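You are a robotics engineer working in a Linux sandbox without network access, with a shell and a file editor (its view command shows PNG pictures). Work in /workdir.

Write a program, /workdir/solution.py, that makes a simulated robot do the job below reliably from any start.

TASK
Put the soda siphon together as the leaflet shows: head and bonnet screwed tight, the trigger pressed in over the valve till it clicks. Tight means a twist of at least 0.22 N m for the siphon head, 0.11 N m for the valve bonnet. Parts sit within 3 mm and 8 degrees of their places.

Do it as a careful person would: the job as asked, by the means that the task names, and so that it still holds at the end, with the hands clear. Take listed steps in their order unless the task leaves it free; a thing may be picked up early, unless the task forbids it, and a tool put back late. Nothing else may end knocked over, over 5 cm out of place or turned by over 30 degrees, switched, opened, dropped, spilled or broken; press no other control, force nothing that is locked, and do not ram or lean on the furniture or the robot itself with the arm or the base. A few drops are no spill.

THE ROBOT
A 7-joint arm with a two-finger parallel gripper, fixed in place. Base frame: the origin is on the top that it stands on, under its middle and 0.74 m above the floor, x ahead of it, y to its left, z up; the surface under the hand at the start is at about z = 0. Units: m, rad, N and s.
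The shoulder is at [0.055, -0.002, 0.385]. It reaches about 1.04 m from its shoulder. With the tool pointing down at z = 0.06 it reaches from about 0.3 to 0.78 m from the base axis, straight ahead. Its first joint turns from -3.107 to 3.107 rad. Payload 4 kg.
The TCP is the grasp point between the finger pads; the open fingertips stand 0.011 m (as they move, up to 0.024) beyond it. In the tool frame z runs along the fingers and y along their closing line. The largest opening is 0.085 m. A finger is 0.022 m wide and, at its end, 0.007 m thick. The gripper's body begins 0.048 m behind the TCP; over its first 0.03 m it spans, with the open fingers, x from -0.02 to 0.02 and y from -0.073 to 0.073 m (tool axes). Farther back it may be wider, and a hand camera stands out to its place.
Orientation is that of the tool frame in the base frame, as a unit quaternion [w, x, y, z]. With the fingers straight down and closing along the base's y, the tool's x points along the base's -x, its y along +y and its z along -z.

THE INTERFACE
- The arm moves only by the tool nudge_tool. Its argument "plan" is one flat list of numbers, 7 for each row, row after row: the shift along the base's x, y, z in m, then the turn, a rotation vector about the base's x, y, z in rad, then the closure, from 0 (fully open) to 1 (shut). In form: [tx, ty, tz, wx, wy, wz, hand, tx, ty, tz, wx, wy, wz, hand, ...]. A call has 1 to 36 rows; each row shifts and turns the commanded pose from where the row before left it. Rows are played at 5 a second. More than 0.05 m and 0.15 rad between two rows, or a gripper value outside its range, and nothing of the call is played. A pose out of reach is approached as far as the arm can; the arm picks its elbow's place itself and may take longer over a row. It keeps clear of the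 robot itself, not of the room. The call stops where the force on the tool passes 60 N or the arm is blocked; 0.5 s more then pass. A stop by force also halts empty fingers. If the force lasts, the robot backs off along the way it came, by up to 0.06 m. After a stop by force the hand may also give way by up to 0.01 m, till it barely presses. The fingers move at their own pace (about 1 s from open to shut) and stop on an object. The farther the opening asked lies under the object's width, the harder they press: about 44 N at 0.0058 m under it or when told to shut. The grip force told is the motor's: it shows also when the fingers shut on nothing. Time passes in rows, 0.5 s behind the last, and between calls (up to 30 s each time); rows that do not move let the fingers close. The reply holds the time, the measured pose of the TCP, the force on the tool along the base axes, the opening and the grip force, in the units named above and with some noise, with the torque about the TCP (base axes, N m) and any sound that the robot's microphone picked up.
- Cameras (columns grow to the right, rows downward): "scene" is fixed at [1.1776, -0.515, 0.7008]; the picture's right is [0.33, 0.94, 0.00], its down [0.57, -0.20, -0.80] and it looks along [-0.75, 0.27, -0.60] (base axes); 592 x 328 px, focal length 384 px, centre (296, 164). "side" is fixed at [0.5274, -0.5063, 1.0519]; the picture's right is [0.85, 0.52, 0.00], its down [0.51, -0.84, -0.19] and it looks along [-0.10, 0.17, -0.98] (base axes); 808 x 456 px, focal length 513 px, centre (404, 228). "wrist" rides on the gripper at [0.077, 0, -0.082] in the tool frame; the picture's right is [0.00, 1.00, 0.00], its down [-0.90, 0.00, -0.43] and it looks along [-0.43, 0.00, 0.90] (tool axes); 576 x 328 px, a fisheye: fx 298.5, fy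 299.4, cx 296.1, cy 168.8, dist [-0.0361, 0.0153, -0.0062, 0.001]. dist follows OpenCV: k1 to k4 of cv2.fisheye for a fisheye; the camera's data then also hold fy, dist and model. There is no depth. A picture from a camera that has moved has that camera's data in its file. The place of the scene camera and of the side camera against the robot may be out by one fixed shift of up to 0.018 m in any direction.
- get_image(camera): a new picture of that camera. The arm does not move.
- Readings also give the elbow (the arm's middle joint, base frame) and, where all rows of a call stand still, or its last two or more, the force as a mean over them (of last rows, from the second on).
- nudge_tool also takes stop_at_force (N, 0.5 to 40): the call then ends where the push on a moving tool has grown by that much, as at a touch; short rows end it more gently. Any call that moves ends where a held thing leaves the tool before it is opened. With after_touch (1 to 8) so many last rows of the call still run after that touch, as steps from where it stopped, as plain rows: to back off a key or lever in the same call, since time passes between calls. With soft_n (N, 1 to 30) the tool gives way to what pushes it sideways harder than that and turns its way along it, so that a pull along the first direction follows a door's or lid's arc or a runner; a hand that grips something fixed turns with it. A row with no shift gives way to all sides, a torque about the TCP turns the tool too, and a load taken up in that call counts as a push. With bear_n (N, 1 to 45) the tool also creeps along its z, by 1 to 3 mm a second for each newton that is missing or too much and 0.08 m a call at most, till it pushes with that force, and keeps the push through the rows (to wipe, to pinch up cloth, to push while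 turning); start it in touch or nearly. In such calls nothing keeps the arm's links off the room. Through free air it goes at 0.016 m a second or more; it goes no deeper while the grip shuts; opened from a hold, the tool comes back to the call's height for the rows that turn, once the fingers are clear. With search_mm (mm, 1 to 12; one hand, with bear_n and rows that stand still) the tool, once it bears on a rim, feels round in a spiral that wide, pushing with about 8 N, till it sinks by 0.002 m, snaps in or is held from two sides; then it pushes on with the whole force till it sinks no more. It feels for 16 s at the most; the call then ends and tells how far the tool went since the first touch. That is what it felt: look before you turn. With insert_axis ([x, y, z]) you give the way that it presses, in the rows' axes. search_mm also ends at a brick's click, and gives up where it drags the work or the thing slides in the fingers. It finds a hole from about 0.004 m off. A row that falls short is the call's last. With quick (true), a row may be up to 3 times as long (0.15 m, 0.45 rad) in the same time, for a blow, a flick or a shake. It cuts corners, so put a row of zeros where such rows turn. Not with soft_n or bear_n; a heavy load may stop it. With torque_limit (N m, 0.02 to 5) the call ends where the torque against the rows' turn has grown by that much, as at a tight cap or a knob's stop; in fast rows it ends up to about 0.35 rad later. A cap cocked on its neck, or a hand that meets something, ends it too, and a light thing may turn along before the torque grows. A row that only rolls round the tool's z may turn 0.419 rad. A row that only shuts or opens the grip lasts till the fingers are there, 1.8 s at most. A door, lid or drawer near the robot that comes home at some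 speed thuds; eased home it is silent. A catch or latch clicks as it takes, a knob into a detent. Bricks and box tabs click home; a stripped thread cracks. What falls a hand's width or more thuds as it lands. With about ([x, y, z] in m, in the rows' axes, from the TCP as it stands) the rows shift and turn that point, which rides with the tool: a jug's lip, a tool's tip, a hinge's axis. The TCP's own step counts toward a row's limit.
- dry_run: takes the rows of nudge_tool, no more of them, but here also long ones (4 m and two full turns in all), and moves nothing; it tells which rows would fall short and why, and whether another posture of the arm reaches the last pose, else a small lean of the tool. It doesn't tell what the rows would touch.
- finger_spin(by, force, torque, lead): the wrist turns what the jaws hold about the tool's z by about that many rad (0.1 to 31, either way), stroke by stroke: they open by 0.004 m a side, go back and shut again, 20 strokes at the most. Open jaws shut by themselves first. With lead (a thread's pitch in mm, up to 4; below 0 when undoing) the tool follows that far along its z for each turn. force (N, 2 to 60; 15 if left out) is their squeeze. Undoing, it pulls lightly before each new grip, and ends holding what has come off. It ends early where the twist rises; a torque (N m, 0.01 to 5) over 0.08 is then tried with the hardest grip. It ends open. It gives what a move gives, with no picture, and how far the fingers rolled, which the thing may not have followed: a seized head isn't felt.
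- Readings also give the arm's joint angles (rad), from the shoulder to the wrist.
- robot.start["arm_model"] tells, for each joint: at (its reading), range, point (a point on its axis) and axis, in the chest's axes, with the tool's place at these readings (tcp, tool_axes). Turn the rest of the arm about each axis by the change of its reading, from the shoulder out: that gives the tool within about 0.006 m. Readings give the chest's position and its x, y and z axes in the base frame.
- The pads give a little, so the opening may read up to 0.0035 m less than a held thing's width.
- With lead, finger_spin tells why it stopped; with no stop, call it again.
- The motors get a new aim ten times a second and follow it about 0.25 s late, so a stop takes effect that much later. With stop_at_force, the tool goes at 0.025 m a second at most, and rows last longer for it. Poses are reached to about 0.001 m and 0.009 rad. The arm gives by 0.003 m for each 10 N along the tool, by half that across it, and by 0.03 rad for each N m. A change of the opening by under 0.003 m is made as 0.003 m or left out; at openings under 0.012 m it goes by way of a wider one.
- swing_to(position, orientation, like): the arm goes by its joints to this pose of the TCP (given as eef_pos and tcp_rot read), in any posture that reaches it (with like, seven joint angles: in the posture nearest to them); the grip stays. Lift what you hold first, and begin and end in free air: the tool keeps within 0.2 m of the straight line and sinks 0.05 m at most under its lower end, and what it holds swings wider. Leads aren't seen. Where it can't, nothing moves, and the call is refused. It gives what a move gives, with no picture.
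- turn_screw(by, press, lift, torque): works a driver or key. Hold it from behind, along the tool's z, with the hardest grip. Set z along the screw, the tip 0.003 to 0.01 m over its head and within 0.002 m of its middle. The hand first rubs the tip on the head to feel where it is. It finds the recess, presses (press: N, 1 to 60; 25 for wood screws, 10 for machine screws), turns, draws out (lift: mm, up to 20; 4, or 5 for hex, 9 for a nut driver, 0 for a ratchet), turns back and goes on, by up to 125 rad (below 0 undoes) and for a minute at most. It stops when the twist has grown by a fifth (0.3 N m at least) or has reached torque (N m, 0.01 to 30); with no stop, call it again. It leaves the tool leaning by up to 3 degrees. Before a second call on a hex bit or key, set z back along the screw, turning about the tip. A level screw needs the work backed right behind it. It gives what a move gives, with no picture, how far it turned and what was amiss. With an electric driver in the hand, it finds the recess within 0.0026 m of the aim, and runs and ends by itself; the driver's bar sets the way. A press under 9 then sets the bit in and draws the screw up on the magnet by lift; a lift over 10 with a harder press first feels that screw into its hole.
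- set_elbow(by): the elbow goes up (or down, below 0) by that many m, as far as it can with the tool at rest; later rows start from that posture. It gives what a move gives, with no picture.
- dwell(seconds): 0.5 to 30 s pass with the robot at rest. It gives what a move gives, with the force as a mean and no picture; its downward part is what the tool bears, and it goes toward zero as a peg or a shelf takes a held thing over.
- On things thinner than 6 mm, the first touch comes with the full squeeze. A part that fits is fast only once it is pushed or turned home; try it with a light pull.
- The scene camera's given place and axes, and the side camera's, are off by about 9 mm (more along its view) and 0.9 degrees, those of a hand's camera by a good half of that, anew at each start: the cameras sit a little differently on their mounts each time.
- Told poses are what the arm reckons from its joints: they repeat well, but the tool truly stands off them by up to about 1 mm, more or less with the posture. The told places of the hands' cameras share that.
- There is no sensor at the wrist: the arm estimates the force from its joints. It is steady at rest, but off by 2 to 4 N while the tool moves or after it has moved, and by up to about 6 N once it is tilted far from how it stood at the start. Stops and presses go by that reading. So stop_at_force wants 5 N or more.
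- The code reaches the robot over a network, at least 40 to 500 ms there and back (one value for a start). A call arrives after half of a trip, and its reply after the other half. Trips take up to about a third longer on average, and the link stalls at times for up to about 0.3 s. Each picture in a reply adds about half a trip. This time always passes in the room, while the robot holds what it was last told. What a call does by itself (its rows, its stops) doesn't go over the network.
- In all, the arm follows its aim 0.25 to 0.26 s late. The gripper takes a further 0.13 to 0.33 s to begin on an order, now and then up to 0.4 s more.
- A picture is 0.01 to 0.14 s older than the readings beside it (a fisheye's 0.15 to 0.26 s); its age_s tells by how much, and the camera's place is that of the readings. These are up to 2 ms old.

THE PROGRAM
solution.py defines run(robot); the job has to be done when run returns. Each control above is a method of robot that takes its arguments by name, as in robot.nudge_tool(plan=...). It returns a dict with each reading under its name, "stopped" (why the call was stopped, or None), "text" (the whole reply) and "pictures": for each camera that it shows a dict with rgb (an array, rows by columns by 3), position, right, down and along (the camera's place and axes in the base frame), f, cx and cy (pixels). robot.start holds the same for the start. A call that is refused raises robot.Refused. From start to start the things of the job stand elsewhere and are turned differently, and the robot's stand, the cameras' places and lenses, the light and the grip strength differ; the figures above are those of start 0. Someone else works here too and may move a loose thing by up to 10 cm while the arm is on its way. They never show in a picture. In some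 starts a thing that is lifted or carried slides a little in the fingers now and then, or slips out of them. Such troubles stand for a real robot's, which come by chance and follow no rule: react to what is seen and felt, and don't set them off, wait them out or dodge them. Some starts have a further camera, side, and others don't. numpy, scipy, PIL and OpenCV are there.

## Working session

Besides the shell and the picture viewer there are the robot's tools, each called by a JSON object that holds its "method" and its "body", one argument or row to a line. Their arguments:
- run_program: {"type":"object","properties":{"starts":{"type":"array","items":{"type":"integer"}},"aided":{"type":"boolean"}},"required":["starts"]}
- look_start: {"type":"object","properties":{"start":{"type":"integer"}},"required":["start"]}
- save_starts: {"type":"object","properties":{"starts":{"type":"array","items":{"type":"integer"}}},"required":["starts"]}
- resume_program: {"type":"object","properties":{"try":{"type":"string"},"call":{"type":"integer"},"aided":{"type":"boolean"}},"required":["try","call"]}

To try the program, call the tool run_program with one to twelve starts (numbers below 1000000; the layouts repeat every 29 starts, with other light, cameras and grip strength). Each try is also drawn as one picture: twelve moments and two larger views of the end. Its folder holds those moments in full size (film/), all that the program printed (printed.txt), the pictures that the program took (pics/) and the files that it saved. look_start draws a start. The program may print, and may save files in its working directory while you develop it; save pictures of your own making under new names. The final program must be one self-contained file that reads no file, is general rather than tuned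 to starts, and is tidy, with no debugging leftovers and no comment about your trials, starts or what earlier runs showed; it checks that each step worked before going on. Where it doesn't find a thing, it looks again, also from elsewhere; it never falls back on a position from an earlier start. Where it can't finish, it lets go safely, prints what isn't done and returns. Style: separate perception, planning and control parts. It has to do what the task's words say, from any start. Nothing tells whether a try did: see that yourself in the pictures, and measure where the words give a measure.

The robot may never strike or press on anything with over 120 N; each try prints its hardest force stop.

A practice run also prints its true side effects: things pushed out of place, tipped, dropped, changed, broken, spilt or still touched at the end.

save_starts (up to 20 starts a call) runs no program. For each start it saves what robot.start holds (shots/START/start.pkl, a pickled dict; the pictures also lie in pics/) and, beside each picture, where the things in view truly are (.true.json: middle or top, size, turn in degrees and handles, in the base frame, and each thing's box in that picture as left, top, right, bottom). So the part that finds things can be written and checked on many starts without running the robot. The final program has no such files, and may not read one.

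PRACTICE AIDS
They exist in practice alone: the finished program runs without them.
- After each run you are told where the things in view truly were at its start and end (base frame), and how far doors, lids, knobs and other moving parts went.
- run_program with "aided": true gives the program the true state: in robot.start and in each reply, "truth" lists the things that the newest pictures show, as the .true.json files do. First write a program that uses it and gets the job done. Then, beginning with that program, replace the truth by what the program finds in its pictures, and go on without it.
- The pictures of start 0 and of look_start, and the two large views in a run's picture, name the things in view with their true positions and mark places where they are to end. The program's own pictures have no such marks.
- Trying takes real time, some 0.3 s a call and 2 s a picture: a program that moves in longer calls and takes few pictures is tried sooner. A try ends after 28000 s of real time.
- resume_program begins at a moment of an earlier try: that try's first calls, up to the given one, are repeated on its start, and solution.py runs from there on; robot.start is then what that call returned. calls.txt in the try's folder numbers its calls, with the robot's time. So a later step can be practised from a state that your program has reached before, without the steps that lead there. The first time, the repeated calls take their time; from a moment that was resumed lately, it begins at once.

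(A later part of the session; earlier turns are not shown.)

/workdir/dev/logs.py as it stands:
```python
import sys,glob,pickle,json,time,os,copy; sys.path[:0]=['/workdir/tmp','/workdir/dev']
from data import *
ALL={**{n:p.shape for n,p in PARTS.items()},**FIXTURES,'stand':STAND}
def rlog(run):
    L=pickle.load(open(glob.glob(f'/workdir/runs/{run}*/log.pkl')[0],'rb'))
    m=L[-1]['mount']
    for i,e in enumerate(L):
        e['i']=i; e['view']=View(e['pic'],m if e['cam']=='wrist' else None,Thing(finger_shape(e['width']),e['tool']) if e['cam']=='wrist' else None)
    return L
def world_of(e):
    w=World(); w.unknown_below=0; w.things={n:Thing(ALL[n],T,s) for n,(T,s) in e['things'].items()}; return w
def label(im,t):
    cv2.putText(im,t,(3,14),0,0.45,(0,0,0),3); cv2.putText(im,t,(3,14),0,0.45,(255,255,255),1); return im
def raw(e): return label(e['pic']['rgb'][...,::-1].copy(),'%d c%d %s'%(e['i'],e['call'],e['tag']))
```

```bash
cd /workdir && cat src/d2_handling.py
```

```text
BACK_OFF, LAY_RISE, DRAG_LIFT = 50 * MM, 30 * MM, 4 * MM
PICKING_GAP, PLACING_GAP = 0.2 * MM, -2 * MM    # as they let go, the fingers may brush what stands beside the part


@dataclass(eq=False)
class Grip:
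    """A way to hold a part: the tool's pose in the part's frame."""
    part: Part
    hold: Hold
    tool: np.ndarray
    cost: float = 0
    style: tuple = ()       # the same for grips that differ only by a turn of a round hold about its axis

    @property
    def kind(self):
        return self.style if self.part.is_round else self

    @cached_property
    def is_free(self):
        """Whether the hand can come and close without touching the rest of the part."""
        points = apply(inverse(self.tool), self.part.shape.points)
        boxes = hand_boxes(self.hold.width + 2 * MM, self.hold.opening)
        return box_gap(np.vstack([points, points + 10 * MM * Z]), *boxes, 1 * MM) > 0.3 * MM

    @cached_property
    def risk(self):
        """A cost for fingers that come close under an overhang."""
        if not self.hold.overhung:
            return 0
        points = apply(inverse(self.tool), self.part.shape.points)
        return 200 * (4 * MM - box_gap(points, *hand_boxes(self.hold.width + 10 * MM, self.hold.opening), 4 * MM))

    @property
    def way_out(self):
        """The shift, in the tool's frame, by which the hand leaves: back, but not up against an overhang."""
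        axis = (inverse(self.tool) @ self.hold.frame)[:3, 2]
        return -BACK_OFF * unit(Z - axis[2] * axis * (self.hold.overhung and abs(axis[2]) < 0.6))


def pinch(hold, lean, back, up):
    """The tool's pose in a hold's frame, and how long a stretch lies well between the pads.

    The hand leans from the hold's axis toward its x axis. A corner of the pads lies at the
    hold's low end; back and up draw the hand away from there, across and along the axis.
    """
    acute = min(lean, pi - lean)
    forward, across = np.array([-sin(acute), -cos(acute)]), np.array([cos(acute), -sin(acute)])
    corner = np.array([back - np.interp(acute, np.radians([0, 20, 45, 70, 90]), mm(-11, -7, 0, 3, 6)), hold.low + up])
    tip = corner - PAD_WIDTH / 2 * across
    line = np.c_[np.zeros(50), np.linspace(hold.low, hold.high, 50)] - tip
    bite = np.clip(-(line @ forward) / (2 * MM * sin(acute) ** 2 + 1e-9), 0, 1)
    between = bite * (np.abs(line @ across) < PAD_WIDTH / 2) * (line @ forward > -PAD_LENGTH)
    u, v = tip - fingertip(hold.width) * forward
    if lean > pi / 2:
        v = hold.low + hold.high - v
    return shift(u, 0, v) @ turn(Y, pi + lean), between.mean() * (hold.high - hold.low)


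def centred(tool, hold):
    """A tool pose in a part's frame, once the closing fingers have drawn the hold's axis between them."""
    local = inverse(tool) @ hold.frame @ shift(0, 0, (hold.low + hold.high) / 2)
    squared = turned(local, rotvec_onto(local[:3, 2], local[:3, 2] * [1, 0, 1]))
    squared[1, 3] = 0
    return tool @ local @ inverse(squared)


@cache
def grips_of(part):
    """A part's grips, their tool poses and their costs, which grow as the pads hold less of it."""
    grips, leans = [], np.radians([0, 15, 30, 45, 60, 66, 72, 80, 90, 100, 108, 120, 135, 150, 165, 180])
    for hold, lean, back, up in itertools.product(part.holds, leans, mm(-8, -4, 0, 2, 4, 6, 8), mm(0, 2, 5, 11)):
        tool, stretch = pinch(hold, lean, back, up)
        share = stretch / min(hold.high - hold.low, 18 * MM)
        least_back, most_back = -hold.width / 3 * (abs(cos(lean)) < 0.8), 8 * MM * (abs(cos(lean)) < 0.9)
        if share > 0.35 and least_back <= back <= most_back:
            cost = hold.cost + 2 * max(0, 1 - share) + 40 * back + 20 * up
            grips += [Grip(part, hold, hold.frame @ turn(Z, side) @ tool @ turn(Z, flip), cost,
                           (lean, back, up, flip, hold, side if hold.sides == 2 else 0))
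                      for flip in (0, pi) for side in circle(hold.sides)]
    return grips, np.array([grip.tool for grip in grips]), np.array([grip.cost for grip in grips])


@cache
def kinds_of_grips(part):
    """The fairly good grips, in lists of those that are the same but for a turn of a round part about its axis."""
    kinds = {}
    for grip in grips_of(part)[0]:
        kinds.setdefault(grip.kind, []).append(grip)
    return [kind for kind in kinds.values() if kind[0].cost < 1.5 and kind[0].is_free and kind[0].risk < 0.5]


@cache
def sideways_grips(part):
    """For each lean of the hand, the best grip on a part that lies with its y axis up."""
    grips = {}
    for grip in sorted(grips_of(part)[0], key=lambda grip: grip.cost):
        pick, key = part.shape.resting(Y) @ grip.tool, (grip.style[0], grip.style[3])
        if key not in grips and pick[2, 2] < -0.9 and lowest_point(pick, grip.hold.width) > 0.5 * MM and grip.is_free:
            grips[key] = grip
    return list(grips.values())


def pinch_cost(points):
    """Cost, middle and width of what the pads would close on. The points are in the frame of the fingertips."""
    beyond = np.maximum(np.abs(points[:, 0]) - PAD_WIDTH / 2, points[:, 2])
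    maybe, (x, y, z) = points[beyond < 1 * MM, 1], points[beyond < -1 * MM].T
    if len(y) < 6 or not 3 * MM < np.ptp(maybe) < 60 * MM:
        return np.inf, 0, 0
    one, other = x[y > y.max() - 0.7 * MM], x[y < y.min() + 0.7 * MM]
    skew = max(0, one.min() - other.max(), other.min() - one.max()) / np.ptp(maybe)
    taper = np.ptp(maybe) - np.ptp(y)
    bite = min(np.ptp(x), 12 * MM) + 2 * min(np.ptp(z), 5 * MM)
    cost = 4 * skew + 500 * taper + 150 * (22 * MM - bite) if skew < 0.4 and taper < 1.2 * MM else np.inf
    return cost, (maybe.min() + maybe.max()) / 2, round(np.ptp(maybe), 3)


def makeshift_grips(part, source, yaws):
    """Grips on any two opposite sides of a lying part, with the fingertips down on its top. They do for dragging."""
    points = apply(source, part.shape.points)
    for yaw, lean in itertools.product(yaws, np.radians([0, 10, -10, 20, -20, 32, -32, 45, -45, 60, -60])):
        height = points[:, 2].min() + 1 * MM + PAD_WIDTH / 2 * abs(sin(lean))
        tips, along = shift(0, 0, height) @ pointing_down(yaw) @ turn(Y, lean), points @ heading(yaw)
        for offset in np.arange(along.min() - 8 * MM, along.max() + 8 * MM, max(1.5 * MM, part.shape.radius / 15)):
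            pads = shift(offset * heading(yaw)) @ tips
            cost, middle, width = pinch_cost(apply(inverse(pads), points))
            if cost < np.inf:
                tool = inverse(source) @ pads @ shift(0, middle, -fingertip(width))
                hold = Hold(width, 0, 0, max(width - 4.5 * MM, 0), width + 9 * MM, frame=tool)
                yield Grip(part, hold, tool, cost, (lean, round(yaw, 1)))


def like_poses(part, T):
    """A part's pose and, if the part is alike at both ends, that pose reversed."""
    return np.array([T] + [part.shape.reversed(T)] * part.reversible)


def cheapest_chain(handling, placing, starts):
    """The steps of the cheapest chain of picks and lays, with one to three lays; none if there is no chain.

    A step is a station, a kind of grip and a grip of that kind, and handling holds each step's cost. The chain
    begins at one of the first few stations. Placing holds what each kind of grip costs at the goal.
    """
    costs, picks, lays = handling.min(axis=2), [], []
    for _ in range(4):
        picks.append(costs + placing)
        lays.append(costs[starts:] + picks[-1][starts:].min(axis=1, keepdims=True))
        placing = lays[-1].min(axis=0)
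    least, count, station = min((picks[n][start].min(), n, start) for n in (1, 2, 3) for start in range(starts))
    steps = [(station, picks[count][station].argmin())]
    for n in reversed(range(count)):
        station = starts + lays[n][:, steps[-1][1]].argmin()
        steps += [(station, steps[-1][1]), (station, picks[n][station].argmin())]
    return [(*step, handling[step].argmin()) for step in steps if least < np.inf]


@dataclass
class Transfer:
    """A planned pick and place: the part's poses, and the arm's postures on the way to each."""
    grip: Grip
    source: np.ndarray
    target: np.ndarray
    lift: float
    pick_posture: np.ndarray
    place_posture: np.ndarray
    cost: float


class Handler:
    """Plans how a part gets from where it lies to where it is wanted."""

    def __init__(self, planner):
        self.planner, self.world, self.kinematics = planner, planner.world, planner.kinematics
        self.misses = Counter()     # how often each style of grip has failed

    def rough_costs(self, tools, rise, width, least):
        """What it costs at least to have the hand at each of these poses; infinite where it can't be."""
        possible = lowest_point(tools, width) > least
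        for way in (tools, tools @ shift(0, 0, -BACK_OFF), shift(0, 0, rise) @ tools):
            possible &= self.kinematics.in_reach(way)
        stretch = np.abs(np.linalg.norm(self.kinematics.wrist(tools), axis=-1) - 0.52)
        return np.where(possible, 0.9 * (1 + tools[..., 2, 2]) + 2 * np.maximum(stretch - 0.12, 0), np.inf)

    def dock(self, grip, T, ways, near, placing):
        """Further cost and posture for the hand at a pose that it comes to from one way and leaves by another."""
        hold, skip = grip.hold, (grip.part.name,)
        opening, least = (hold.loose, PLACING_GAP) if placing else (hold.opening, PICKING_GAP)
        gap = self.world.hand_clearance(T, hold.width, opening, skip)
        if gap < least:
            return None
        middles, halves = (boxes[-len(HAND_BODY):] for boxes in hand_boxes(hold.width, opening))
        room = self.world.box_clearance(T, middles, halves, skip)
        if room < 5 * MM:
            return None
        for way, share in itertools.product(ways, (0.4, 1)):
            between = pose(T[:3, :3], T[:3, 3] + share * (way - T)[:3, 3])
            if self.world.hand_clearance(between, hold.width, opening, skip) < least + (share - 0.4) * 2 * MM:
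                return None
        found = self.planner.posture([*ways, T], near)
        return found and (found[0] + 60 * max(0, 20 * MM - room) + 180 * max(0, 1.5 * MM - gap), found[1])

    def lift_for(self, part, source):
        """How far a part goes straight up: out of any socket, and clear of its neighbours."""
        return next((lift for lift in mm(30, 50, 80, 110, 140)
                     if self.world.part_clearance(part, shift(0, 0, lift) @ source) > 12 * MM), 50 * MM)

    def pick(self, grip, source, lift, near):
        """Further cost and posture for taking a part with a grip, or None."""
        tool = source @ grip.tool
        return self.dock(grip, tool, [tool @ shift(0, 0, -BACK_OFF), shift(0, 0, lift) @ tool], near, placing=False)

    def place(self, grip, targets, costs, rise, near, among=4):
        """Cost, target and posture for about the best of some targets that a grip can put its part at."""
        tools, found = targets @ grip.tool, []
        costs = costs + self.rough_costs(tools, rise, grip.hold.width, PLACING_GAP) + 0.3 * (-tools[:, 2, 0]).clip(0)
        for i in np.argsort(costs)[:np.isfinite(costs).sum()]:
            ways = [shift(0, 0, rise) @ tools[i], tools[i] @ shift(grip.way_out)]
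            docked = self.dock(grip, tools[i], ways, near, placing=True)
            found += [(costs[i] + docked[0], targets[i], docked[1])] if docked else []
            if len(found) == among:
                break
        return min(found, key=lambda choice: choice[0], default=None)

    def sideways_cost(self, part, target, near):
        """What it costs to bring a part to a target, if it is picked up lying with its y axis up."""
        placings = (self.place(grip, target[None], grip.cost, 20 * MM, near) for grip in sideways_grips(part))
        return min(placed[0] if placed else 8 for placed in placings)

    def transfer(self, part, source, targets, costs, rise, near, tries=12):
        """About the cheapest way from a pose to one of some targets, or None. It comes down by the rise."""
        grips, tools, grip_costs = grips_of(part)
        targets, lift, width = np.array(targets), self.lift_for(part, source), part.holds[0].width
        sources = like_poses(part, source)
        picking = grip_costs + self.rough_costs(sources[:, None] @ tools, lift, width, PICKING_GAP)
        picking += [0.4 * self.misses[grip.style] for grip in grips]
        rough = np.full(picking.shape, np.inf)
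        for i in np.flatnonzero(np.isfinite(picking).any(axis=0)):
            if i == 0 or not part.is_round or np.isinf(rough[:, i - 1]).all() or grips[i - 1].style != grips[i].style:
                placing = (costs + self.rough_costs(targets @ tools[i], rise, width, PLACING_GAP)).min()
            rough[:, i] = picking[:, i] + placing
        rough += self.planner.random.uniform(0, 0.02, rough.shape)
        best, awkward = None, set()
        for k, i in zip(*np.unravel_index(np.argsort(rough, axis=None)[:np.isfinite(rough).sum()], rough.shape)):
            grip = grips[i]
            if best and (tries <= 0 or rough[k, i] > best.cost):
                break
            if grip.kind in awkward or not grip.is_free:
                continue
            picked = self.pick(grip, sources[k], lift, near)
            if not picked or (best and rough[k, i] + picked[0] > best.cost):
                tries -= 0.1 * bool(best)
                continue
            placed = self.place(grip, targets, costs, rise, picked[1])
            if not placed or picking[k, i] + placed[0] > rough[k, i] + 2.5:
                awkward.add(grip.kind)
            if not placed:
                continue
            tries -= 1
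            cost = picking[k, i] + picked[0] + placed[0] + grip.risk
            if best is None or cost < best.cost:
                best = Transfer(grip, sources[k], placed[1], lift, picked[1], placed[2], cost)
        return best

    def ways_out(self, part, source):
        """Level shifts that take a lying part, past everything else, into the open and well within reach."""
        world, middle, ranked = self.world, apply(source, part.shape.middle), []

        def gap(way):
            box = shift(way + DRAG_LIFT * Z) @ source
            return world.box_clearance(box, part.shape.middle[None], part.shape.half[None], (part.name,))

        for azimuth, length in itertools.product(circle(16), mm(40, 80, 130)):
            way = length * heading(azimuth)
            if min(gap(share * way) for share in np.linspace(0.1, 1, 10)) > min(gap(0 * way), 2 * MM) - 0.5 * MM:
                ranked.append((world.openness(middle + way, part) - 0.2 * length, way))
        ranked.sort(key=lambda pair: -pair[0])
        return spaced([way for _, way in ranked if world.table.depth(middle + way) > 0.04], 0.025)[:12]

    def dragging(self, part, source, near):
        """A way to draw a part into the open, if it lies hemmed in or nearly out of reach; or None."""
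        middle = apply(source, part.shape.middle)
        neighbour = min((thing for name, thing in self.world.things.items() if name != part.name),
                        key=lambda thing: np.linalg.norm(apply(thing.pose, thing.shape.points) - middle, axis=1).min())
        yaws = np.r_[yaw_of(neighbour.pose) + circle(24), atan2(source[1, 2], source[0, 2]) + circle(4)]
        grips = list(makeshift_grips(part, source, yaws))
        tools = np.reshape([source @ grip.tool for grip in grips], (-1, 4, 4))
        costs = self.rough_costs(tools, DRAG_LIFT, 0, -3 * MM)
        costs += [grip.cost + 0.4 * self.misses[grip.style] for grip in grips]
        best, ways = None, self.ways_out(part, source)
        for i in np.argsort(costs)[:np.isfinite(costs).sum()]:
            grip, tool = grips[i], tools[i]
            if best and costs[i] > best.cost - 0.5:
                break
            if self.world.hand_clearance(tool, grip.hold.width, grip.hold.opening, (part.name,)) < 0:
                continue
            for way in ways:
                ends = [tool @ shift(0, 0, -BACK_OFF), shift(way + DRAG_LIFT * Z) @ tool]
                docked = grip.is_free and self.dock(grip, tool, ends, near, placing=False)
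                if docked:
                    if best is None or costs[i] + docked[0] < best.cost:
                        best = Transfer(grip, source, shift(way) @ source, DRAG_LIFT, docked[1], None,
                                        costs[i] + docked[0])
                    break
        return best

    @staticmethod
    def lays(part, spots):
        """The poses in which a part may rest on some spots; a row for each, with its turns if the part is round."""
        rolls = np.array([turn(Z, angle) for angle in circle(24 if part.is_round else 1)])
        return np.array([shift(spot) @ turn(Z, yaw) @ part.shape.resting(up) @ rolls for spot in spots
                         for up in part.rests for yaw in circle(1 if part.is_round and abs(up[2]) == 1 else 8)])

    def laying(self, grip, spots, near):
        """A way to lay down a part that is already held, or None."""
        placed = self.place(grip, self.lays(grip.part, spots).reshape(-1, 4, 4), 0, LAY_RISE, near)
        return placed and Transfer(grip, None, placed[1], 0, None, placed[2], placed[0])

    def stopover(self, part, source, spots, targets, rise, near):
        """A way to lay a part down on a free spot: the first step of the cheapest chain to one of the targets.

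        The chains are ranked by rough costs. The steps of the best one are checked in full, until one holds.
        """
        kinds, sources = kinds_of_grips(part), like_poses(part, source)
        stations = [*sources, *self.lays(part, spots)[:, 0]]
        lifts = [self.lift_for(part, T) for T in sources] + [LAY_RISE] * (len(stations) - len(sources))
        tools = np.array([[grip.tool for grip in kind] for kind in kinds])
        handling = np.array([self.rough_costs(T @ tools, lift, part.holds[0].width, PICKING_GAP)
                             for T, lift in zip(stations, lifts)]) + [[kind[0].cost + 1.5] for kind in kinds]
        handling += np.linspace(0, 0.5, len(stations))[:, None, None]
        placings = {style: self.place(grip, targets, 0, rise, near, 1) or [np.inf]
                    for style, grip in {kind[0].style: kind[0] for kind in kinds}.items()}
        placing, postures = np.array([placings[kind[0].style][0] for kind in kinds]), {}
        while chain := cheapest_chain(handling, placing, len(sources)):
            unchecked = [step for step in chain if step not in postures]
            if not unchecked:
                (start, kind, one), (lay, _, other) = chain[:2]
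                cost = sum(handling[step] - 0.5 for step in chain) + placing[chain[-1][1]]
                return Transfer(kinds[kind][one], stations[start], stations[lay] @ tools[kind, other]
                                @ inverse(tools[kind, one]), lifts[start], postures[chain[0]], postures[chain[1]], cost)
            for step in unchecked:
                picked = self.pick(kinds[step[1]][step[2]], stations[step[0]], lifts[step[0]], near)
                further, postures[step] = picked or (np.inf, None)
                handling[step] += further - 1
                if not picked:
                    break
        return None
```

```bash
cd /workdir && cat tmp/wd.py && python tmp/wd.py 040 041 && cat tmp/c.py && cat dev/trace.py
```

```text
import pickle,numpy as np,glob,re,sys
np.set_printoptions(precision=1,suppress=True,linewidth=220)
for d in sorted(sum([glob.glob(f'/workdir/runs/{p}_start*') for p in sys.argv[1:]],[])):
    try: C,S=pickle.load(open(d+'/calls.pkl','rb'))
    except Exception: continue
    tr=[l for l in open(d+'/trace.txt') if 'transfer trigger' in l]
    for i,c in enumerate(C):
        if 'snap' in str(c['r'].get('heard')) and 'bear_n' in c['k'] and c['tag']=='insert' and i+3<len(C):
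            a,b,e,f=[x['r'] for x in C[i:i+4]]
            want=np.reshape(C[i+2]['k']['plan'],(-1,7))[:,:3].sum(0)
            print(d[-11:],tr[-1].split('trigger')[1].split('tilt')[0],'F',np.array(a['contact_force']),'| open dz %.1f w%.1f'%((b['eef_pos'][2]-a['eef_pos'][2])*1e3,b['width']*1e3),np.array(b['contact_force']),'| out err',(np.array(e['eef_pos'])-b['eef_pos']-want)*1e3,np.array(e['contact_force']),'w%.1f'%(e['width']*1e3),e.get('heard') or '', f.get('heard') or '')
040_start67  a90 back2 up0  F [-1.3  0.1 11.3] | open dz 0.2 w11.6 [ 2.3 -1.5 -0.7] | out err [-0.8  0.8 -7.2] [-1.5 -1.1 -0.7] w12.0  
040_start68  a80 back4 up0  F [-0.9  1.  12.7] | open dz -0.1 w11.5 [ 2.7 -2.3 -1.6] | out err [-0.8  0.2 -6.4] [ 1.3 -0.3  0. ] w12.0  
040_start69  a90 back2 up0  F [-2.6  3.  24.5] | open dz 0.4 w11.5 [1.7 0.2 1.2] | out err [5.1 1.6 5.1] [ 7.8  2.  31.4] w10.7  
040_start70  a100 back4 up5  F [-4.3 -3.3 24.7] | open dz -0.1 w11.5 [-2.  -3.4  0.5] | out err [ -1.2   0.9 -12. ] [-1.4 -1.8 -0.6] w11.9  
040_start71  a72 back4 up0  F [-3.7  1.6 24.2] | open dz 0.0 w11.5 [ 0.2 -0.5  1.6] | out err [  0.1   0.9 -12.3] [-1.1  1.4  0.1] w12.2  
040_start72  a80 back4 up2  F [-0.5  3.4 23.8] | open dz 0.2 w11.6 [ 3.4 -0.5  3. ] | out err [ -2.4  -1.1 -13. ] [-0.2  0.2  2. ] w11.6  
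040_start73  a80 back4 up0  F [-1.9  3.1 24.4] | open dz -0.2 w11.5 [ 4.1 -1.   0.8] | out err [ 2.1  2.6 -3.1] [ 6.7  2.1 21.5] w13.0  
040_start74  a80 back4 up0  F [ 1.9  5.3 26.7] | open dz 0.1 w11.5 [ 3.1 -0.4  4.1] | out err [ -1.1   0.6 -12. ] [2.6 1.5 3.6] w12.1  
040_start75  a80 back4 up0  F [-8.2  2.1 26. ] | open dz 0.2 w11.6 [-1.6 -0.1  0.6] | out err [ -0.2   0.4 -13.9] [-3.9  2.9 -2.8] w12.0  
040_start76  a72 back4 up0  F [-10.1  -1.4  37.7] | open dz -0.1 w11.7 [-2.8 -3.6  0.4] | out err [ 2.8  3.5 -6.4] [ 0.8  0.4 22.5] w12.1  
040_start77  a80 back4 up0  F [ 0.3 -0.4 13.5] | open dz 0.0 w11.6 [3.1 1.6 1.9] | out err [-0.6  0.1 -5.7] [1.4 1.4 0.6] w12.1  
040_start78  a72 back4 up0  F [-5.  -1.7 24.9] | open dz 0.3 w11.5 [ 0.2 -3.   0.1] | out err [ -0.7   1.6 -14.4] [-0.3 -2.  -0.3] w12.1  
041_start79  a60 back6 up0  F [-4.8  1.3 24.4] | open dz -0.3 w11.3 [-1.2 -0.1  0.3] | out err [ -0.8   0.3 -13.7] [ 0.6  2.  -0.1] w11.9  
041_start80  a100 back4 up5  F [-1.2  0.8 24.3] | open dz 0.0 w11.6 [ 2.1  1.8 -1. ] | out err [  0.1   0.1 -12.3] [ 4.1  3.9 -0.7] w12.0  
041_start81  a90 back4 up0  F [-5.4  2.7 24.5] | open dz 0.0 w11.7 [-2.8  0.8  3.7] | out err [ -1.4   0.7 -10.7] [-4.   3.6  2.5] w12.1  
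041_start82  a80 back4 up0  F [-7.   2.9 24.9] | open dz -0.3 w11.5 [ 0.3 -1.7 -2. ] | out err [ 3.4  2.9 -4.7] [ 2.7  2.  12.3] w12.0  
041_start83  a80 back4 up0  F [-6.   2.1 25.6] | open dz 0.0 w11.6 [-2.4  1.9  2.7] | out err [  0.    0.8 -10.9] [-0.6  2.   2.6] w12.0  
041_start84  a80 back4 up0  F [-0.2  3.7 25.5] | open dz 0.2 w11.5 [ 2.8 -0.8  5.2] | out err [ -1.6  -0.6 -11.6] [1.1 0.4 4.5] w12.0  
041_start85  a80 back4 up0  F [-4.7 -1.  24.8] | open dz -0.1 w11.6 [-0.3 -1.7  2.7] | out err [ -0.6   0.3 -12.1] [-1.   0.5  3.2] w12.0  
041_start86  a90 back4 up0  F [-2.8  4.6 25.2] | open dz 0.1 w11.5 [-1.  -2.9 -0.7] | out err [ 4.9 -3.4  4.8] [ 7.4 -6.3 29.2] w12.4  
041_start87  a90 back2 up0  F [-2.6  0.6 25.6] | open dz 0.1 w11.5 [ 1.2 -0.3  5.8] | out err [3.8 2.3 1.6] [ 9.8  3.  25.5] w12.9  
041_start88  a72 back4 up0  F [-1.8  0.2 24.4] | open dz 0.1 w11.5 [ 3.5 -2.4  5. ] | out err [ -0.4  -0.5 -11. ] [1.  1.1 3.1] w12.0  
041_start89  a80 back4 up0  F [-5.6  2.4 25.2] | open dz 0.2 w11.7 [-3.7 -4.6  0.1] | out err [ 4.9 -2.   0.5] [ 3.2 -7.6 26.9] w12.5  
041_start90  a72 back4 up0  F [-4.   0.8 25. ] | open dz 0.4 w11.6 [-3.1  2.8  2.9] | out err [ -0.1   0.2 -12.5] [-1.4 -2.5 -5.2] w11.6  
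import sys; sys.path[:0]=['dev','tmp']
from logs import *
C,S=pickle.load(open(glob.glob(f'runs/{sys.argv[1]}*/calls.pkl')[0],'rb'))
np.set_printoptions(precision=1,suppress=True)
for c in C:
    if int(sys.argv[2])<=c['call']<=int(sys.argv[3]):
        r=c['r']; w,x,y,z=r['tcp_rot']; T=pose(Rotation.from_quat([x,y,z,w]).as_matrix(),r['eef_pos'])
        k={a:b for a,b in c['k'].items() if a not in('plan','position','orientation','like','insert_axis')}
        if len(sys.argv)>4 and sys.argv[4]=='o' and not k: continue
        print(c['call'],c['n'][:5],len(c['k'].get('plan',[]))//7,list(k.values()),T[:3,3]*1000,'yaw %.0f tilt %.0f q7 %.2f w%.1f g%.0f'%(np.degrees(yaw_of(T)),180-np.degrees(tilt_of(T)),r['joint angles'][6],r['width']*1e3,r['grip_force']),r['contact_force'],r['wrist_torque'][2],(r['stopped'] or '')[:30])


# ---- development tracing (not part of the final program) ----
import pickle, time, traceback
_N={'dip tube':'tube','neck seal':'seal','siphon head':'head','valve stem':'stem','valve spring':'spring','valve bonnet':'bonnet','siphon trigger':'trigger','siphon bottle':'bottle','leaflet':'leaflet'}
_LOG=[]; _TRUTH={}; _J=[None]; _TAG=['']; _CALLS=[0]; _OUT=[]; _FULL=[]
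np.set_printoptions(precision=1,suppress=True,linewidth=200)
def _p(*a): _OUT.append(' '.join(map(str,('[%d %ds]'%(_CALLS[0],_J[0].arm.reading['clock']),*a))))
class _Robot:
    def __init__(s,r): s._r=r; s.start=r.start; s.Refused=r.Refused
    def __getattr__(s,n):
        f=getattr(s._r,n)
        def g(**k):
            try: r=f(**k)
            except s._r.Refused as e: _p('REFUSED',n,str(e)[:10],'moved',np.round(k.get('like',[]),2).tolist(),'from',_J[0].arm.joints.round(2).tolist()); raise
            _CALLS[0]+=1
            if n=='get_image':
                T={_N.get(t['name'],t['name']):t for t in r.get('truth') or []}
                _TRUTH.update({m:dict(t,at=len(_LOG)) for m,t in T.items()}); j=_J[0]
                _LOG.append(dict(pic=r['pictures'][k['camera']],cam=k['camera'],tool=j.arm.pose,q=j.arm.joints,width=j.arm.width,T=T,tag=_TAG[0],call=_CALLS[0],mount=j.lookout.mount,wall=j.world.wall,bench=j.lookout.bench,outline=j.world.table.outline,
                    things={m:(t.pose.copy(),t.slack) for m,t in j.world.things.items()},grip=j.arm.grip and (j.arm.grip.part.name,j.arm.grip.tool)))
            else:
                extra=[l[:110] for l in r['text'].split('\n') if l.startswith(('heard','stopped','fingers rolled','the tool went'))]
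                opts={a:b for a,b in k.items() if a not in('plan','position','orientation','like','insert_axis')}
                _FULL.append(dict(call=_CALLS[0],n=n,k=k,tag=_TAG[0],r={a:b for a,b in r.items() if a not in('pictures','truth')}))
                if extra or (opts and 'stop_at_force' not in opts):
                    _J[0].arm.reading=r; _p('   ',_TAG[0],n[:5],','.join('%s=%s'%(a[:6],b) for a,b in opts.items()),np.array(r['eef_pos'])*1000,'F',r['contact_force'],'tz',r['wrist_torque'][2],'w%.1f'%(r['width']*1000),[e.split(';')[0].replace('the force on the tool changed by as much as was asked','force').replace('the torque grew by the amount asked','torque') for e in extra])
            return r
        return g
def _err(name,T):
    t=_TRUTH.get(name)
    if not t: return ''
    sh=PARTS[name].shape if name in PARTS else FIXTURES[name]
    return 'err%s tilt %.0f/%d%s%s'%((apply(T,sh.middle)-t['centre'])*1000,np.degrees(tilt_of(T)),t['tilt'],' yaw %.0f/%d'%(np.degrees(yaw_of(T)),t['yaw']) if name in('head','trigger') else '','' if t['at']==len(_LOG)-1 else ' (old)')
def _wrap(cls,name,show=None):
    f=getattr(cls,name)
    def g(self,*a,**k):
        old=_TAG[0]; _TAG[0]=name+(':'+a[0].name if a and isinstance(a[0],Part) else ''); t0=time.process_time()
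        try: r=f(self,*a,**k)
        except Setback as e:
            if not getattr(e,'told',0): _p('SETBACK in',name,e); e.told=1
            raise
        finally: _TAG[0]=old
        if show:
            m=show(self,r,*a,**k)
            if m: _p(name,m,*(['cpu %.0f'%(time.process_time()-t0)] if time.process_time()-t0>5 else []))
        return r
    setattr(cls,name,g)
_Q=[]
def _quality(self,thing,f=Clues.quality):
    _Q.append(f(self,thing)); return _Q[-1]
Clues.quality=_quality
_wrap(Lookout,'survey',lambda s,r:'mount %s %s missing %s'%(s.mount[:3,3]*1000,_err('bottle',s.world.things['bottle'].pose),[n for n in [*PARTS,*BOARDS] if n not in s.world.things]))
_wrap(Lookout,'note',lambda s,r,p,v,*a,**k:'%s q%.2f n%d %s'%(p.name,r,len(v),_err(p.name,s.world.things[p.name].pose) if p.name in s.world.things else '-') if len(v)<8 or r<1 else '')
_wrap(Lookout,'locate',lambda s,r,p,l:'%s at %s'%(p.name,r.middle*1e3))
_wrap(Lookout,'confirm',lambda s,r,p:'q%.2f %s'%(_Q[-1],_err(p.name,r)))
def _held(s,r,v):
    a=s.arm; d=inverse(a.pose)@r.pose@a.grip.tool; c=(r.middle-apply(a.held,r.shape.middle))@a.pose[:3,:3]
    return '%s moved %s rot %s e%.2f %s'%(a.grip.part.name,c*1000,np.degrees(rotvec_between(np.eye(4),d)),edge_match(r,[v]),_err(a.grip.part.name,r.pose))
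_wrap(Lookout,'held',_held)
_wrap(Lookout,'drift',lambda s,r,n,*a:'%s %s'%(n,r*1000))
_wrap(Lookout,'inspect')
_wrap(Lookout,'refit_head',lambda s,r,v:_err('head',s.world.things['head'].pose))
def _sip(s,r,p,e,v,least):
    q=s.clues(p.name,p.shape,v,True).quality(r) if r else _Q[-1]
    return '%s q%.2f '%(p.name,q)+('off %s %s'%((r.pose-e)[:3,3]*1000,_err(p.name,r.pose)) if r else 'NONE')
_wrap(Finder,'on_siphon',_sip)
_wrap(Job,'state_of',lambda s,r,p:'%s %s'%(p.name,r))
_wrap(Handler,'transfer',lambda s,r,p,*a,**k:'%s '%p.name+('a%.0f back%.0f up%.0f tilt%.0f g%.1f c%.1f'%(np.degrees(r.grip.style[0]),r.grip.style[1]*1e3,r.grip.style[2]*1e3,np.degrees(pi-tilt_of(r.source@r.grip.tool)),r.grip.cost,r.cost) if r else 'NONE'))
_wrap(Handler,'stopover',lambda s,r,p,*a:'up %s'%r.target[2,:3] if r else 'NONE')
_wrap(Fitter,'pick',lambda s,r,t:'w%.1f f%.0f'%(s.arm.width*1000,s.arm.reading['grip_force']))
_wrap(Fitter,'let_go'); _wrap(Mover,'go_straight',lambda s,r,*a:'REFUSED -> %s'%r); _wrap(Planner,'path',lambda s,r,*a:'' if r is not None else 'NONE')
_wrap(Fitter,'insert',lambda s,r,t,*a:'z%.1f'%(s.world.things[t.grip.part.name].pose[2,3]*1000))
_wrap(Fastener,'aim_head',lambda s,r,a:'by %.0f'%np.degrees(a)); _wrap(Fastener,'screw_head',lambda s,r:'wanted %.0f'%np.degrees(wrap(s.head_start-s.HEAD_LEAD)))
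for _n in ('press_seal','screw_bonnet','press_trigger'): _wrap(Fastener,_n)
for _n in ('bring','put_aside'): _wrap(Job,_n)
_wrap(Fitter,'lay_down'); _wrap(Fitter,'drag')
_wrap(Handler,'dragging',lambda s,r,p,*a:'lean%.0f w%.0f g%.1f c%.1f by %s'%(np.degrees(r.grip.style[0]),r.grip.hold.width*1e3,r.grip.cost,r.cost,(r.target-r.source)[:2,3]*1e3) if r else 'NONE')
_init=Job.__init__
def _newinit(self,robot): _J[0]=self; _init(self,robot)
Job.__init__=_newinit
_run=run
def run(robot):
    try: _run(_Robot(robot))
    except Exception: print(traceback.format_exc()[-1200:])
    finally:
        pickle.dump(_LOG,open('log.pkl','wb')); pickle.dump((_FULL,{a:b for a,b in robot.start.items() if a!='pictures'}),open('calls.pkl','wb')); open('trace.txt','w').write('\n'.join(_OUT)+'\n')
```

```bash
cd /workdir && cat runs/042*/printed.txt | head -40; python tmp/c.py 041_start90 312 326; ls runs/042*/ runs/042*/film
```

```text
start [517.5   8.4 210.1] [-4.3, 3.7, 24.8] [-3.65, 3.27, 23.74] [-0.43, 0.07, 0.2] 0.008 None snap
ease [517.2   7.8 210.3] [-0.5, 2.2, 0.5] [-0.06, 1.68, 4.61] [-0.42, -0.06, 0.28] 0.008 None None
ease [517.3   8.1 210.2] [-1.1, 1.6, 0.8] [-1.24, 1.35, 1.79] [-0.47, -0.15, 0.32] 0.008 None None
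ease [516.9   8.5 210.2] [0.6, 1.6, 3.1] [0.44, 1.63, 2.68] [-0.52, -0.15, 0.4] 0.008 None None
open [515.9   8.5 210.4] [-3.1, 2.0, 4.7] [-1.67, 2.0, 4.12] [-0.04, -0.15, 0.21] 0.0116 None None
still [516.    8.5 210.4] [-3.1, 1.9, 4.6] [-3.01, 2.0, 4.57] [-0.01, -0.16, 0.21] 0.0116 None None
out [516.   18.  212.1] [-1.7, -2.1, -0.6] None [-0.22, -0.2, 0.24] 0.0116 None None
out [515.8  27.4 213.6] [0.3, -3.2, -7.3] None [0.07, -0.03, 0.17] 0.012 None None
out [516.1  37.6 217.1] [1.2, -0.6, -9.2] None [0.12, 0.1, 0.04] 0.012 None None
out [516.1  46.5 221.1] [0.0, -0.8, -8.7] None [0.23, 0.02, 0.19] 0.012 None None
out [515.2  55.5 224.4] [0.8, -0.7, -7.9] None [0.24, 0.05, 0.04] 0.012 None None
[('siphon trigger', [0.515, 0.034, 0.219], 13), ('siphon bottle', [0.549, 0.007, 0.093], 13)]
312 swing 0 [] [516.5   9.1 270. ] yaw -89 tilt 72 q7 -2.58 w8.0 g40 [-0.4, 1.8, -1.8] 0.14 
313 swing 0 [] [516.6   9.3 232.4] yaw -89 tilt 72 q7 -2.63 w8.0 g40 [-0.8, 0.5, 0.3] 0.44 
315 nudge 2 [] [516.7   9.2 233.4] yaw -88 tilt 70 q7 -2.63 w8.0 g40 [-1.0, 1.1, -0.7] 0.32 
317 nudge 2 [] [516.6   9.3 233.3] yaw -88 tilt 70 q7 -2.63 w8.0 g40 [-0.9, 1.0, -0.6] 0.3 
318 nudge 12 [6] [516.9   6.8 219. ] yaw -89 tilt 71 q7 -2.64 w8.0 g40 [-0.6, -0.5, -0.1] 0.31 stopped in row 10: the force o
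319 nudge 15 [12] [517.1   7.5 211.7] yaw -88 tilt 71 q7 -2.65 w8.0 g39 [-1.4, 0.4, 13.0] 0.19 
320 nudge 15 [25] [517.2   7.6 210.6] yaw -88 tilt 72 q7 -2.65 w8.0 g40 [-4.0, 0.8, 25.0] 0.2 
321 nudge 1 [] [516.8   7.6 211. ] yaw -89 tilt 72 q7 -2.65 w11.6 g0 [-3.1, 2.8, 2.9] 0.24 
322 nudge 6 [] [515.2  55.1 214.5] yaw -87 tilt 70 q7 -2.61 w11.6 g0 [-1.4, -2.5, -5.2] 0.41 
323 swing 0 [] [515.4  54.5 268.6] yaw -87 tilt 70 q7 -2.53 w12.4 g1 [-0.4, -0.7, -9.5] 0.06 
324 swing 0 [] [508.5  25.1 301.3] yaw -14 tilt 30 q7 -0.54 w12.0 g0 [1.3, 0.6, -1.8] -0.1 
326 swing 0 [] [516.5 -11.4 310.7] yaw -60 tilt 23 q7 -0.73 w12.0 g0 [0.1, 0.1, -1.0] -0.13 
runs/042_start90/:
calls.txt
film
film.png
pics
printed.txt
solution.py

runs/042_start90/film:
00_0s.png
01_23s.png
02_54s.png
03_120s.png
04_157s.png
05_199s.png
06_258s.png
07_322s.png
08_404s.png
09_566s.png
10_733s.png
11_825s.png
```

```bash
cd /workdir && cat src/e2_lookout.py; cat dev/mkresume.py dev/mkresume2.py
```

```text
class Lookout:
    """Takes the hand camera round, and keeps the world up to date with what it sees."""

    ASLANT, CLOSE, WIDE = (0.16, (0.7, 0.5, 0.9)), (0.18, (0.5, 0.3, 0.7)), (0.36, (0.25, 0.45))
    SURVEY = [(-0.27, -0.03), (0.27, -0.03)]
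    FARTHER = [(0, -0.14), (0, 0.1), (-0.3, 0.2), (0.3, 0.2), (-0.48, -0.1), (0.48, -0.1), (-0.5, 0.2), (0.5, 0.2)]

    def __init__(self, arm, mover, planner):
        self.arm, self.mover, self.planner, self.world = arm, mover, planner, planner.world
        self.finder, self.mount = Finder(self.world), np.eye(4)
        self.bench = None       # under the bottle, its y axis toward the wall

    def view(self):
        return View(self.arm.picture("wrist"), self.mount, Thing(finger_shape(self.arm.width), self.arm.pose))

    def views_from(self, poses):
        """A view from each of the tool poses that can be reached."""
        views = []
        for T in poses:
            with suppress(Setback):
                self.mover.travel(T)
                views.append(self.view())
        return views

    def look_at(self, target, gap, slants, count, skip=(), views=()):
        """Some views, and this many more of a point, from unlike directions; from farther off if need be."""
        arm, views = self.arm, list(views)
        for _ in range(count):
            others = [unit(view.eye - target) for view in views]
            choices = (self.planner.viewpoints(target, gap + more, slants, arm.joints, arm.width, others, skip)
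                       for more in (0, 0.05, 0.1, 0.16))
            for T, posture in (choice for ranked in choices for choice in itertools.islice(ranked, 3)):
                with suppress(Setback):
                    self.mover.travel(T, posture)
                    views.append(self.view())
                    break
        return views

    def look_round(self, middle, height, side_step=0):
        """Views down on a point, from all round it."""
        outward = atan2(middle[1], middle[0])
        yaws = np.radians([135, 45, -45, -135]) * (1 if self.arm.joints[6] > 0 else -1)
        return self.views_from(shift(*middle[:2], height) @ pointing_down(outward + yaw) @ shift(0, side * side_step, 0)
                               for yaw, side in zip(yaws, (1, -1, 1, -1)))

    def bottle_guesses(self):
        """Where the bottle seems to stand: in the first pictures, then in new ones to all sides from higher up."""
        def best(views):
            found = sorted((self.finder.fixture("bottle", [view]) for view in views), key=lambda pair: -pair[1])
            return spaced([thing.middle for thing, quality in found if quality > PLAUSIBLE], 0.1)

        start = self.arm.robot.start
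        yield from best(View(picture) for picture in start["pictures"].values())
        for yaw in circle(6):
            views = self.views_from([shift(*start["eef_pos"][:2], 0.45) @ pointing_down(yaw)])
            yield from best([*views, View(self.arm.picture("scene"))])

    def find_siphon(self):
        """Finds the bottle and its holder, and by them how the hand camera sits. Gives the views."""
        for guess in self.bottle_guesses():
            views = self.look_round(guess, 0.34, side_step=0.06)
            found = [(view, *self.finder.fixture("bottle", [view])) for view in views]
            places = {view: thing.pose[:3, 3] for view, thing, quality in found if quality > SURE}
            if len(places) >= 3:
                break
        else:
            raise Setback("the bottle wasn't found")
        middle = np.mean(list(places.values()), axis=0)
        self.mount = shift(np.mean([(middle - place) @ view.pose[:3, :3] for view, place in places.items()], axis=0))
        bottle = self.world.things["bottle"] = Thing(BOTTLE, shift(middle))
        self.mount = calibrate([bottle], views, self.mount, (6, 4, 3, 2, 1.5))
        holder = self.world.things["holder"] = self.finder.fixture("holder", views, [bottle.middle])[0]
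        self.mount = calibrate([bottle, holder], views, self.mount, (3, 2, 1.5, 1, 1))
        return views

    def find_leaflet(self, views):
        """Finds the leaflet: the tallest thing on the table, with the wall behind it."""
        bottle, table = self.world.things["bottle"], self.world.table
        for azimuth in circle(6):
            table.update(views, [])
            table.trace()
            leaflet, quality = self.finder.fixture("leaflet", views)
            if quality > SURE and table.outline is not None:
                self.world.things["leaflet"] = replace(leaflet, slack=4 * MM)
                self.world.unknown_below = BOTTLE.vertices[:, 2].max()
                self.place_wall()
                return
            views = views + self.views_from([shift(bottle.middle + 0.3 * Z) @ pointing_down(azimuth)])
        raise Setback("the leaflet wasn't found")

    def place_wall(self):
        """Puts the wall along the table's edge behind the leaflet."""
        things, table = self.world.things, self.world.table
        table.trace()
        normal = table.side_toward(things["leaflet"].pose[:3, 1])
        ground = np.vstack([table.outline[:, 0], apply(things["leaflet"].pose, LEAFLET.vertices)[:, :2]])
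        self.world.wall = normal, (ground @ normal[:2]).max()
        self.bench = shift(things["bottle"].pose[:3, 3]) @ turn(Z, atan2(-normal[0], normal[1]))

    def spots(self, offsets):
        """Places on the table at some offsets from the bottle, but for those at the robot's foot."""
        places = (apply(self.bench, [*offset, 0]) for offset in offsets)
        return [place for place in places if hypot(*place[:2]) > 0.2]

    def look_over(self, place):
        """Wide views of a place on the table."""
        views = self.look_at(place + 30 * MM * Z, *self.WIDE, 2, skip=[*PARTS, *BOARDS])
        self.world.table.update(views, [self.world.things["leaflet"]])
        return views

    def survey(self):
        """Finds everything on the table."""
        things = self.world.things
        views = self.find_siphon()
        self.find_leaflet(views)
        views += self.look_round(things["bottle"].middle, 0.205)
        for spot in self.spots(self.SURVEY):
            views += self.look_over(spot)
        self.place_wall()
        self.mount = calibrate([things["bottle"], things["holder"]], views, self.mount, (2, 1.5, 1, 1, 1))
        if edge_match(things["bottle"], views, [things["holder"]]) < 0.5:
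            raise Setback("the hand camera's pictures don't agree on the bottle")
        for spot in self.spots(self.FARTHER):
            if self.note_boards(views):
                break
            views += self.look_over(spot)
        for name in ("tube", "head", "trigger", "bonnet", "seal", "stem", "spring"):
            self.note(PARTS[name], views)
        self.world.unknown_below = 0

    def note_boards(self, views):
        """Puts the boards in the world, the surer one first so that it isn't taken for the other. True for both."""
        things = self.world.things
        for name in BOARDS:
            things.pop(name, None)
        for _ in BOARDS:
            found = {name: self.finder.fixture(name, views) for name in BOARDS if name not in things}
            name, (board, quality) = max(found.items(), key=lambda item: item[1][1])
            if quality < SURE:
                return False
            things[name] = replace(board, slack=2 * MM)
        return True

    def note(self, part, views, near=None, radius=0.15, avoid=()):
        """Puts a loose part in the world where it seems to lie, or takes it out. Gives the quality."""
        thing, quality = self.finder.part(part, views, near, radius, avoid) if views else (None, -1)
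        self.world.forget(part.name)
        if quality > PLAUSIBLE:
            self.world.things[part.name] = replace(thing, slack=3 * MM)
        return quality

    def locate(self, part, loose):
        """Finds a loose part anew and exactly, and checks on the other loose ones round it.

        It looks first where the part was last known, then where it was last dropped, then all over the table.
        """
        things, mistakes = self.world.things, []
        spots = self.spots(self.SURVEY + self.FARTHER)
        last = things[part.name].middle if part.name in things else self.arm.last_drop
        for spot in [None, last * [1, 1, 0], *sorted(spots, key=lambda spot: distance(spot, last))]:
            if spot is not None:
                self.note(part, self.look_over(spot), avoid=mistakes)
            for _ in range(3):
                if part.name not in things:
                    break
                guess = things[part.name].middle
                views = self.look_at(guess, *self.CLOSE, 2, skip=(part.name, *BOARDS))
                if views and self.settle(part, views, guess):
                    self.refresh([other for other in loose if other is not part], views, guess)
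                    self.world.doubtful.clear()
                    return things[part.name]
                if part.name not in things:
                    mistakes.append(guess)
        raise Lost("it wasn't found")

    def settle(self, part, views, guess):
        """Whether close views leave no doubt of where a part lies. If not, it is noted where it seems to be."""
        things = self.world.things
        quality, least = self.note(part, views, guess), SURE
        if PLAUSIBLE < quality < SURE + 0.15 and distance(things[part.name].middle, guess) < 0.04:
            views = self.look_at(things[part.name].middle, *self.CLOSE, 1, (part.name, *BOARDS), views)
            quality, least = self.note(part, views, guess), PLAUSIBLE
        if quality > least and distance(things[part.name].middle, guess) < 0.05:
            return True
        if self.note(part, views[-1:], guess) < SURE:
            self.world.forget(part.name)
        return False

    def refresh(self, parts, views, middle):
        """Checks on those of some parts that were lying near a point."""
        for part in parts:
            thing = self.world.things.get(part.name)
            if thing and distance(thing.middle, middle) < 0.12:
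                clues = self.finder.clues(part.name, part.shape, views)
                if clues.best_views(thing, 1) and clues.quality(clues.refine(thing.pose, FLAT)) < PLAUSIBLE:
                    self.note(part, views, thing.middle)

    def confirm(self, part):
        """The pose of a part that the hand is about to take, as seen from where the hand is."""
        known = self.world.things[part.name]
        clues = self.finder.clues(part.name, part.shape, [self.view()])
        seen = clues.refine(known.pose, np.array([1 * MM, 1 * MM, 0, 0, 0, 0.02]))
        is_there = clues.quality(seen) > PLAUSIBLE or edge_match(seen, clues.views, clues.screens) > 0.5
        if not is_there or distance(seen.middle, known.middle) > 4 * MM:
            raise Setback("it no longer lies where it was seen")
        self.world.things[part.name] = seen
        return seen.pose

    def held(self, view):
        """The part in the hand, where a view shows it."""
        arm = self.arm
        return self.finder.in_hand(arm.grip.part, arm.held, arm.pose @ shift(0, 0, fingertip(arm.width) - 6 * MM), view)

    def drift(self, name, views, screens=()):
        """How far a thing stands from its known place, as the hand sees it now."""
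        thing = self.world.things[name]
        screens = [*screens, *(other for other in self.world.things.values() if other is not thing)]
        spread = np.array([0.8 * MM, 0.8 * MM, 0.2 * MM, 0, 0, 0])
        return fit(thing, views, spread, (3, 2, 1.5, 1, 1), screens).middle - thing.middle

    def inspect(self, part, place):
        """Looks whether a part is on the siphon. Puts it in the world as it is seen there, or takes it out."""
        things, views, in_valve = self.world.things, [], part.name in ("stem", "spring")
        top = apply(place, part.shape.vertices[:, 2].max() * Z)
        for least in (SURE + 0.1, PLAUSIBLE):
            views = self.look_at(top, *self.ASLANT, 3 if in_valve else 2, list(things), views)
            if not views:
                raise Setback("the siphon can't be looked at")
            if part.name == "bonnet":
                self.refit_head(views)
            if in_valve:
                thing = self.finder.in_valve(part, place, views)
            else:
                thing = self.finder.on_siphon(part, place, views, least)
            if thing:
                things[part.name] = replace(thing, slack=0)
                self.world.doubtful.clear()
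                return thing
        self.world.forget(part.name)
        return None

    def refit_head(self, views):
        """Follows the head, which turns a little with the bottle in its holder."""
        things = self.world.things
        screens = [thing for name, thing in things.items() if name != "head"]
        spread = np.array([0.5 * MM, 0.5 * MM, 0, 0, 0, 0.1])
        guesses = [Thing(HEAD, things["head"].pose @ turn(Z, yaw), 0) for yaw in np.radians([0, -7, -14, -21, 7])]
        fits = [fit(guess, views, spread, (4, 3, 2, 1.5, 1, 1), screens, guess.pose) for guess in guesses]
        things["head"] = max(fits, key=lambda head: edge_match(head, views, screens))
# usage: mkresume.py RUN CALL PART [at]  -> dev/resume.py (development only)
import sys,pickle,base64,zlib; sys.path[:0]=['/workdir/dev','/workdir/tmp']
import numpy as np
run,call,part=sys.argv[1],int(sys.argv[2]),sys.argv[3]
L=pickle.load(open(f'/workdir/runs/{run}/log.pkl','rb')); C,S=pickle.load(open(f'/workdir/runs/{run}/calls.pkl','rb'))
e=[e for e in L if e['call']>call][0]
st=dict(things=e['things'],mount=e['mount'],wall=e['wall'],bench=e['bench'],outline=e['outline'],start={k:S[k] for k in('arm_model','chest axes','chest position')})
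open('/workdir/dev/resume.py','w').write(f'''
import base64
_ST=pickle.loads(base64.b64decode({base64.b64encode(pickle.dumps(st))!r}))
_K=Kinematics.__init__
Kinematics.__init__=lambda s,start:_K(s,_ST['start'])
def _assemble(self):
    w=self.world; ALL={{**{{n:p.shape for n,p in PARTS.items()}},**FIXTURES,'stand':STAND}}
    w.things={{n:Thing(ALL[n],T,s) for n,(T,s) in _ST['things'].items()}}; w.wall=_ST['wall']; w.unknown_below=0; w.table.outline=_ST['outline']
    cv2.fillConvexPoly(w.table.bare.view(np.uint8),((_ST['outline'][:,0]-w.table.CORNER)/w.table.CELL).astype(np.int32),1)
    self.lookout.mount=_ST['mount']; self.lookout.bench=_ST['bench']
    names=list(PARTS); self.loose=[PARTS[n] for n in names[names.index({part!r}):]]; part=self.loose[0]
    if {len(sys.argv)>4}:
        bring=self.bring; first=[1]
        def once(p,seen):
            if first: first.pop(); return
            return bring(p,seen)
        self.bring=once
    self.mount(part)
Job.assemble=_assemble
''')
# usage: mkresume2.py PART [last]  -> dev/resume.py: surveys anew, then fits PART (development only)
import sys
part=sys.argv[1]; last=sys.argv[2] if len(sys.argv)>2 else part
open('/workdir/dev/resume.py','w').write(f'''
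_fs=Lookout.find_siphon
def _fs2(self):
    global SURE
    SURE=0.3
    try: return _fs(self)
    finally: SURE=0.9
Lookout.find_siphon=_fs2
_lr=Lookout.look_round
Lookout.look_round=lambda s,m,h,side_step=0:_lr(s,m,max(h,0.275),side_step)
def _assemble(self):
    self.mover.rise_clear(); self.arm.set_opening(0.085); self.lookout.survey()
    names=list(PARTS)
    for n in names[:names.index({part!r})]: self.world.things.pop(n,None)
    for n in names[:names.index({part!r})]:
        p=PARTS[n]
        if n=='head': self.state_of(p)
        else: self.world.things[n]=Thing(p.shape,self.place_of(p,p.seat),0)
        self.loose.remove(p)
    for n in names[names.index({part!r}):names.index({last!r})+1]:
        self.mount(PARTS[n]); self.loose.remove(PARTS[n])
Job.assemble=_assemble
''')
```

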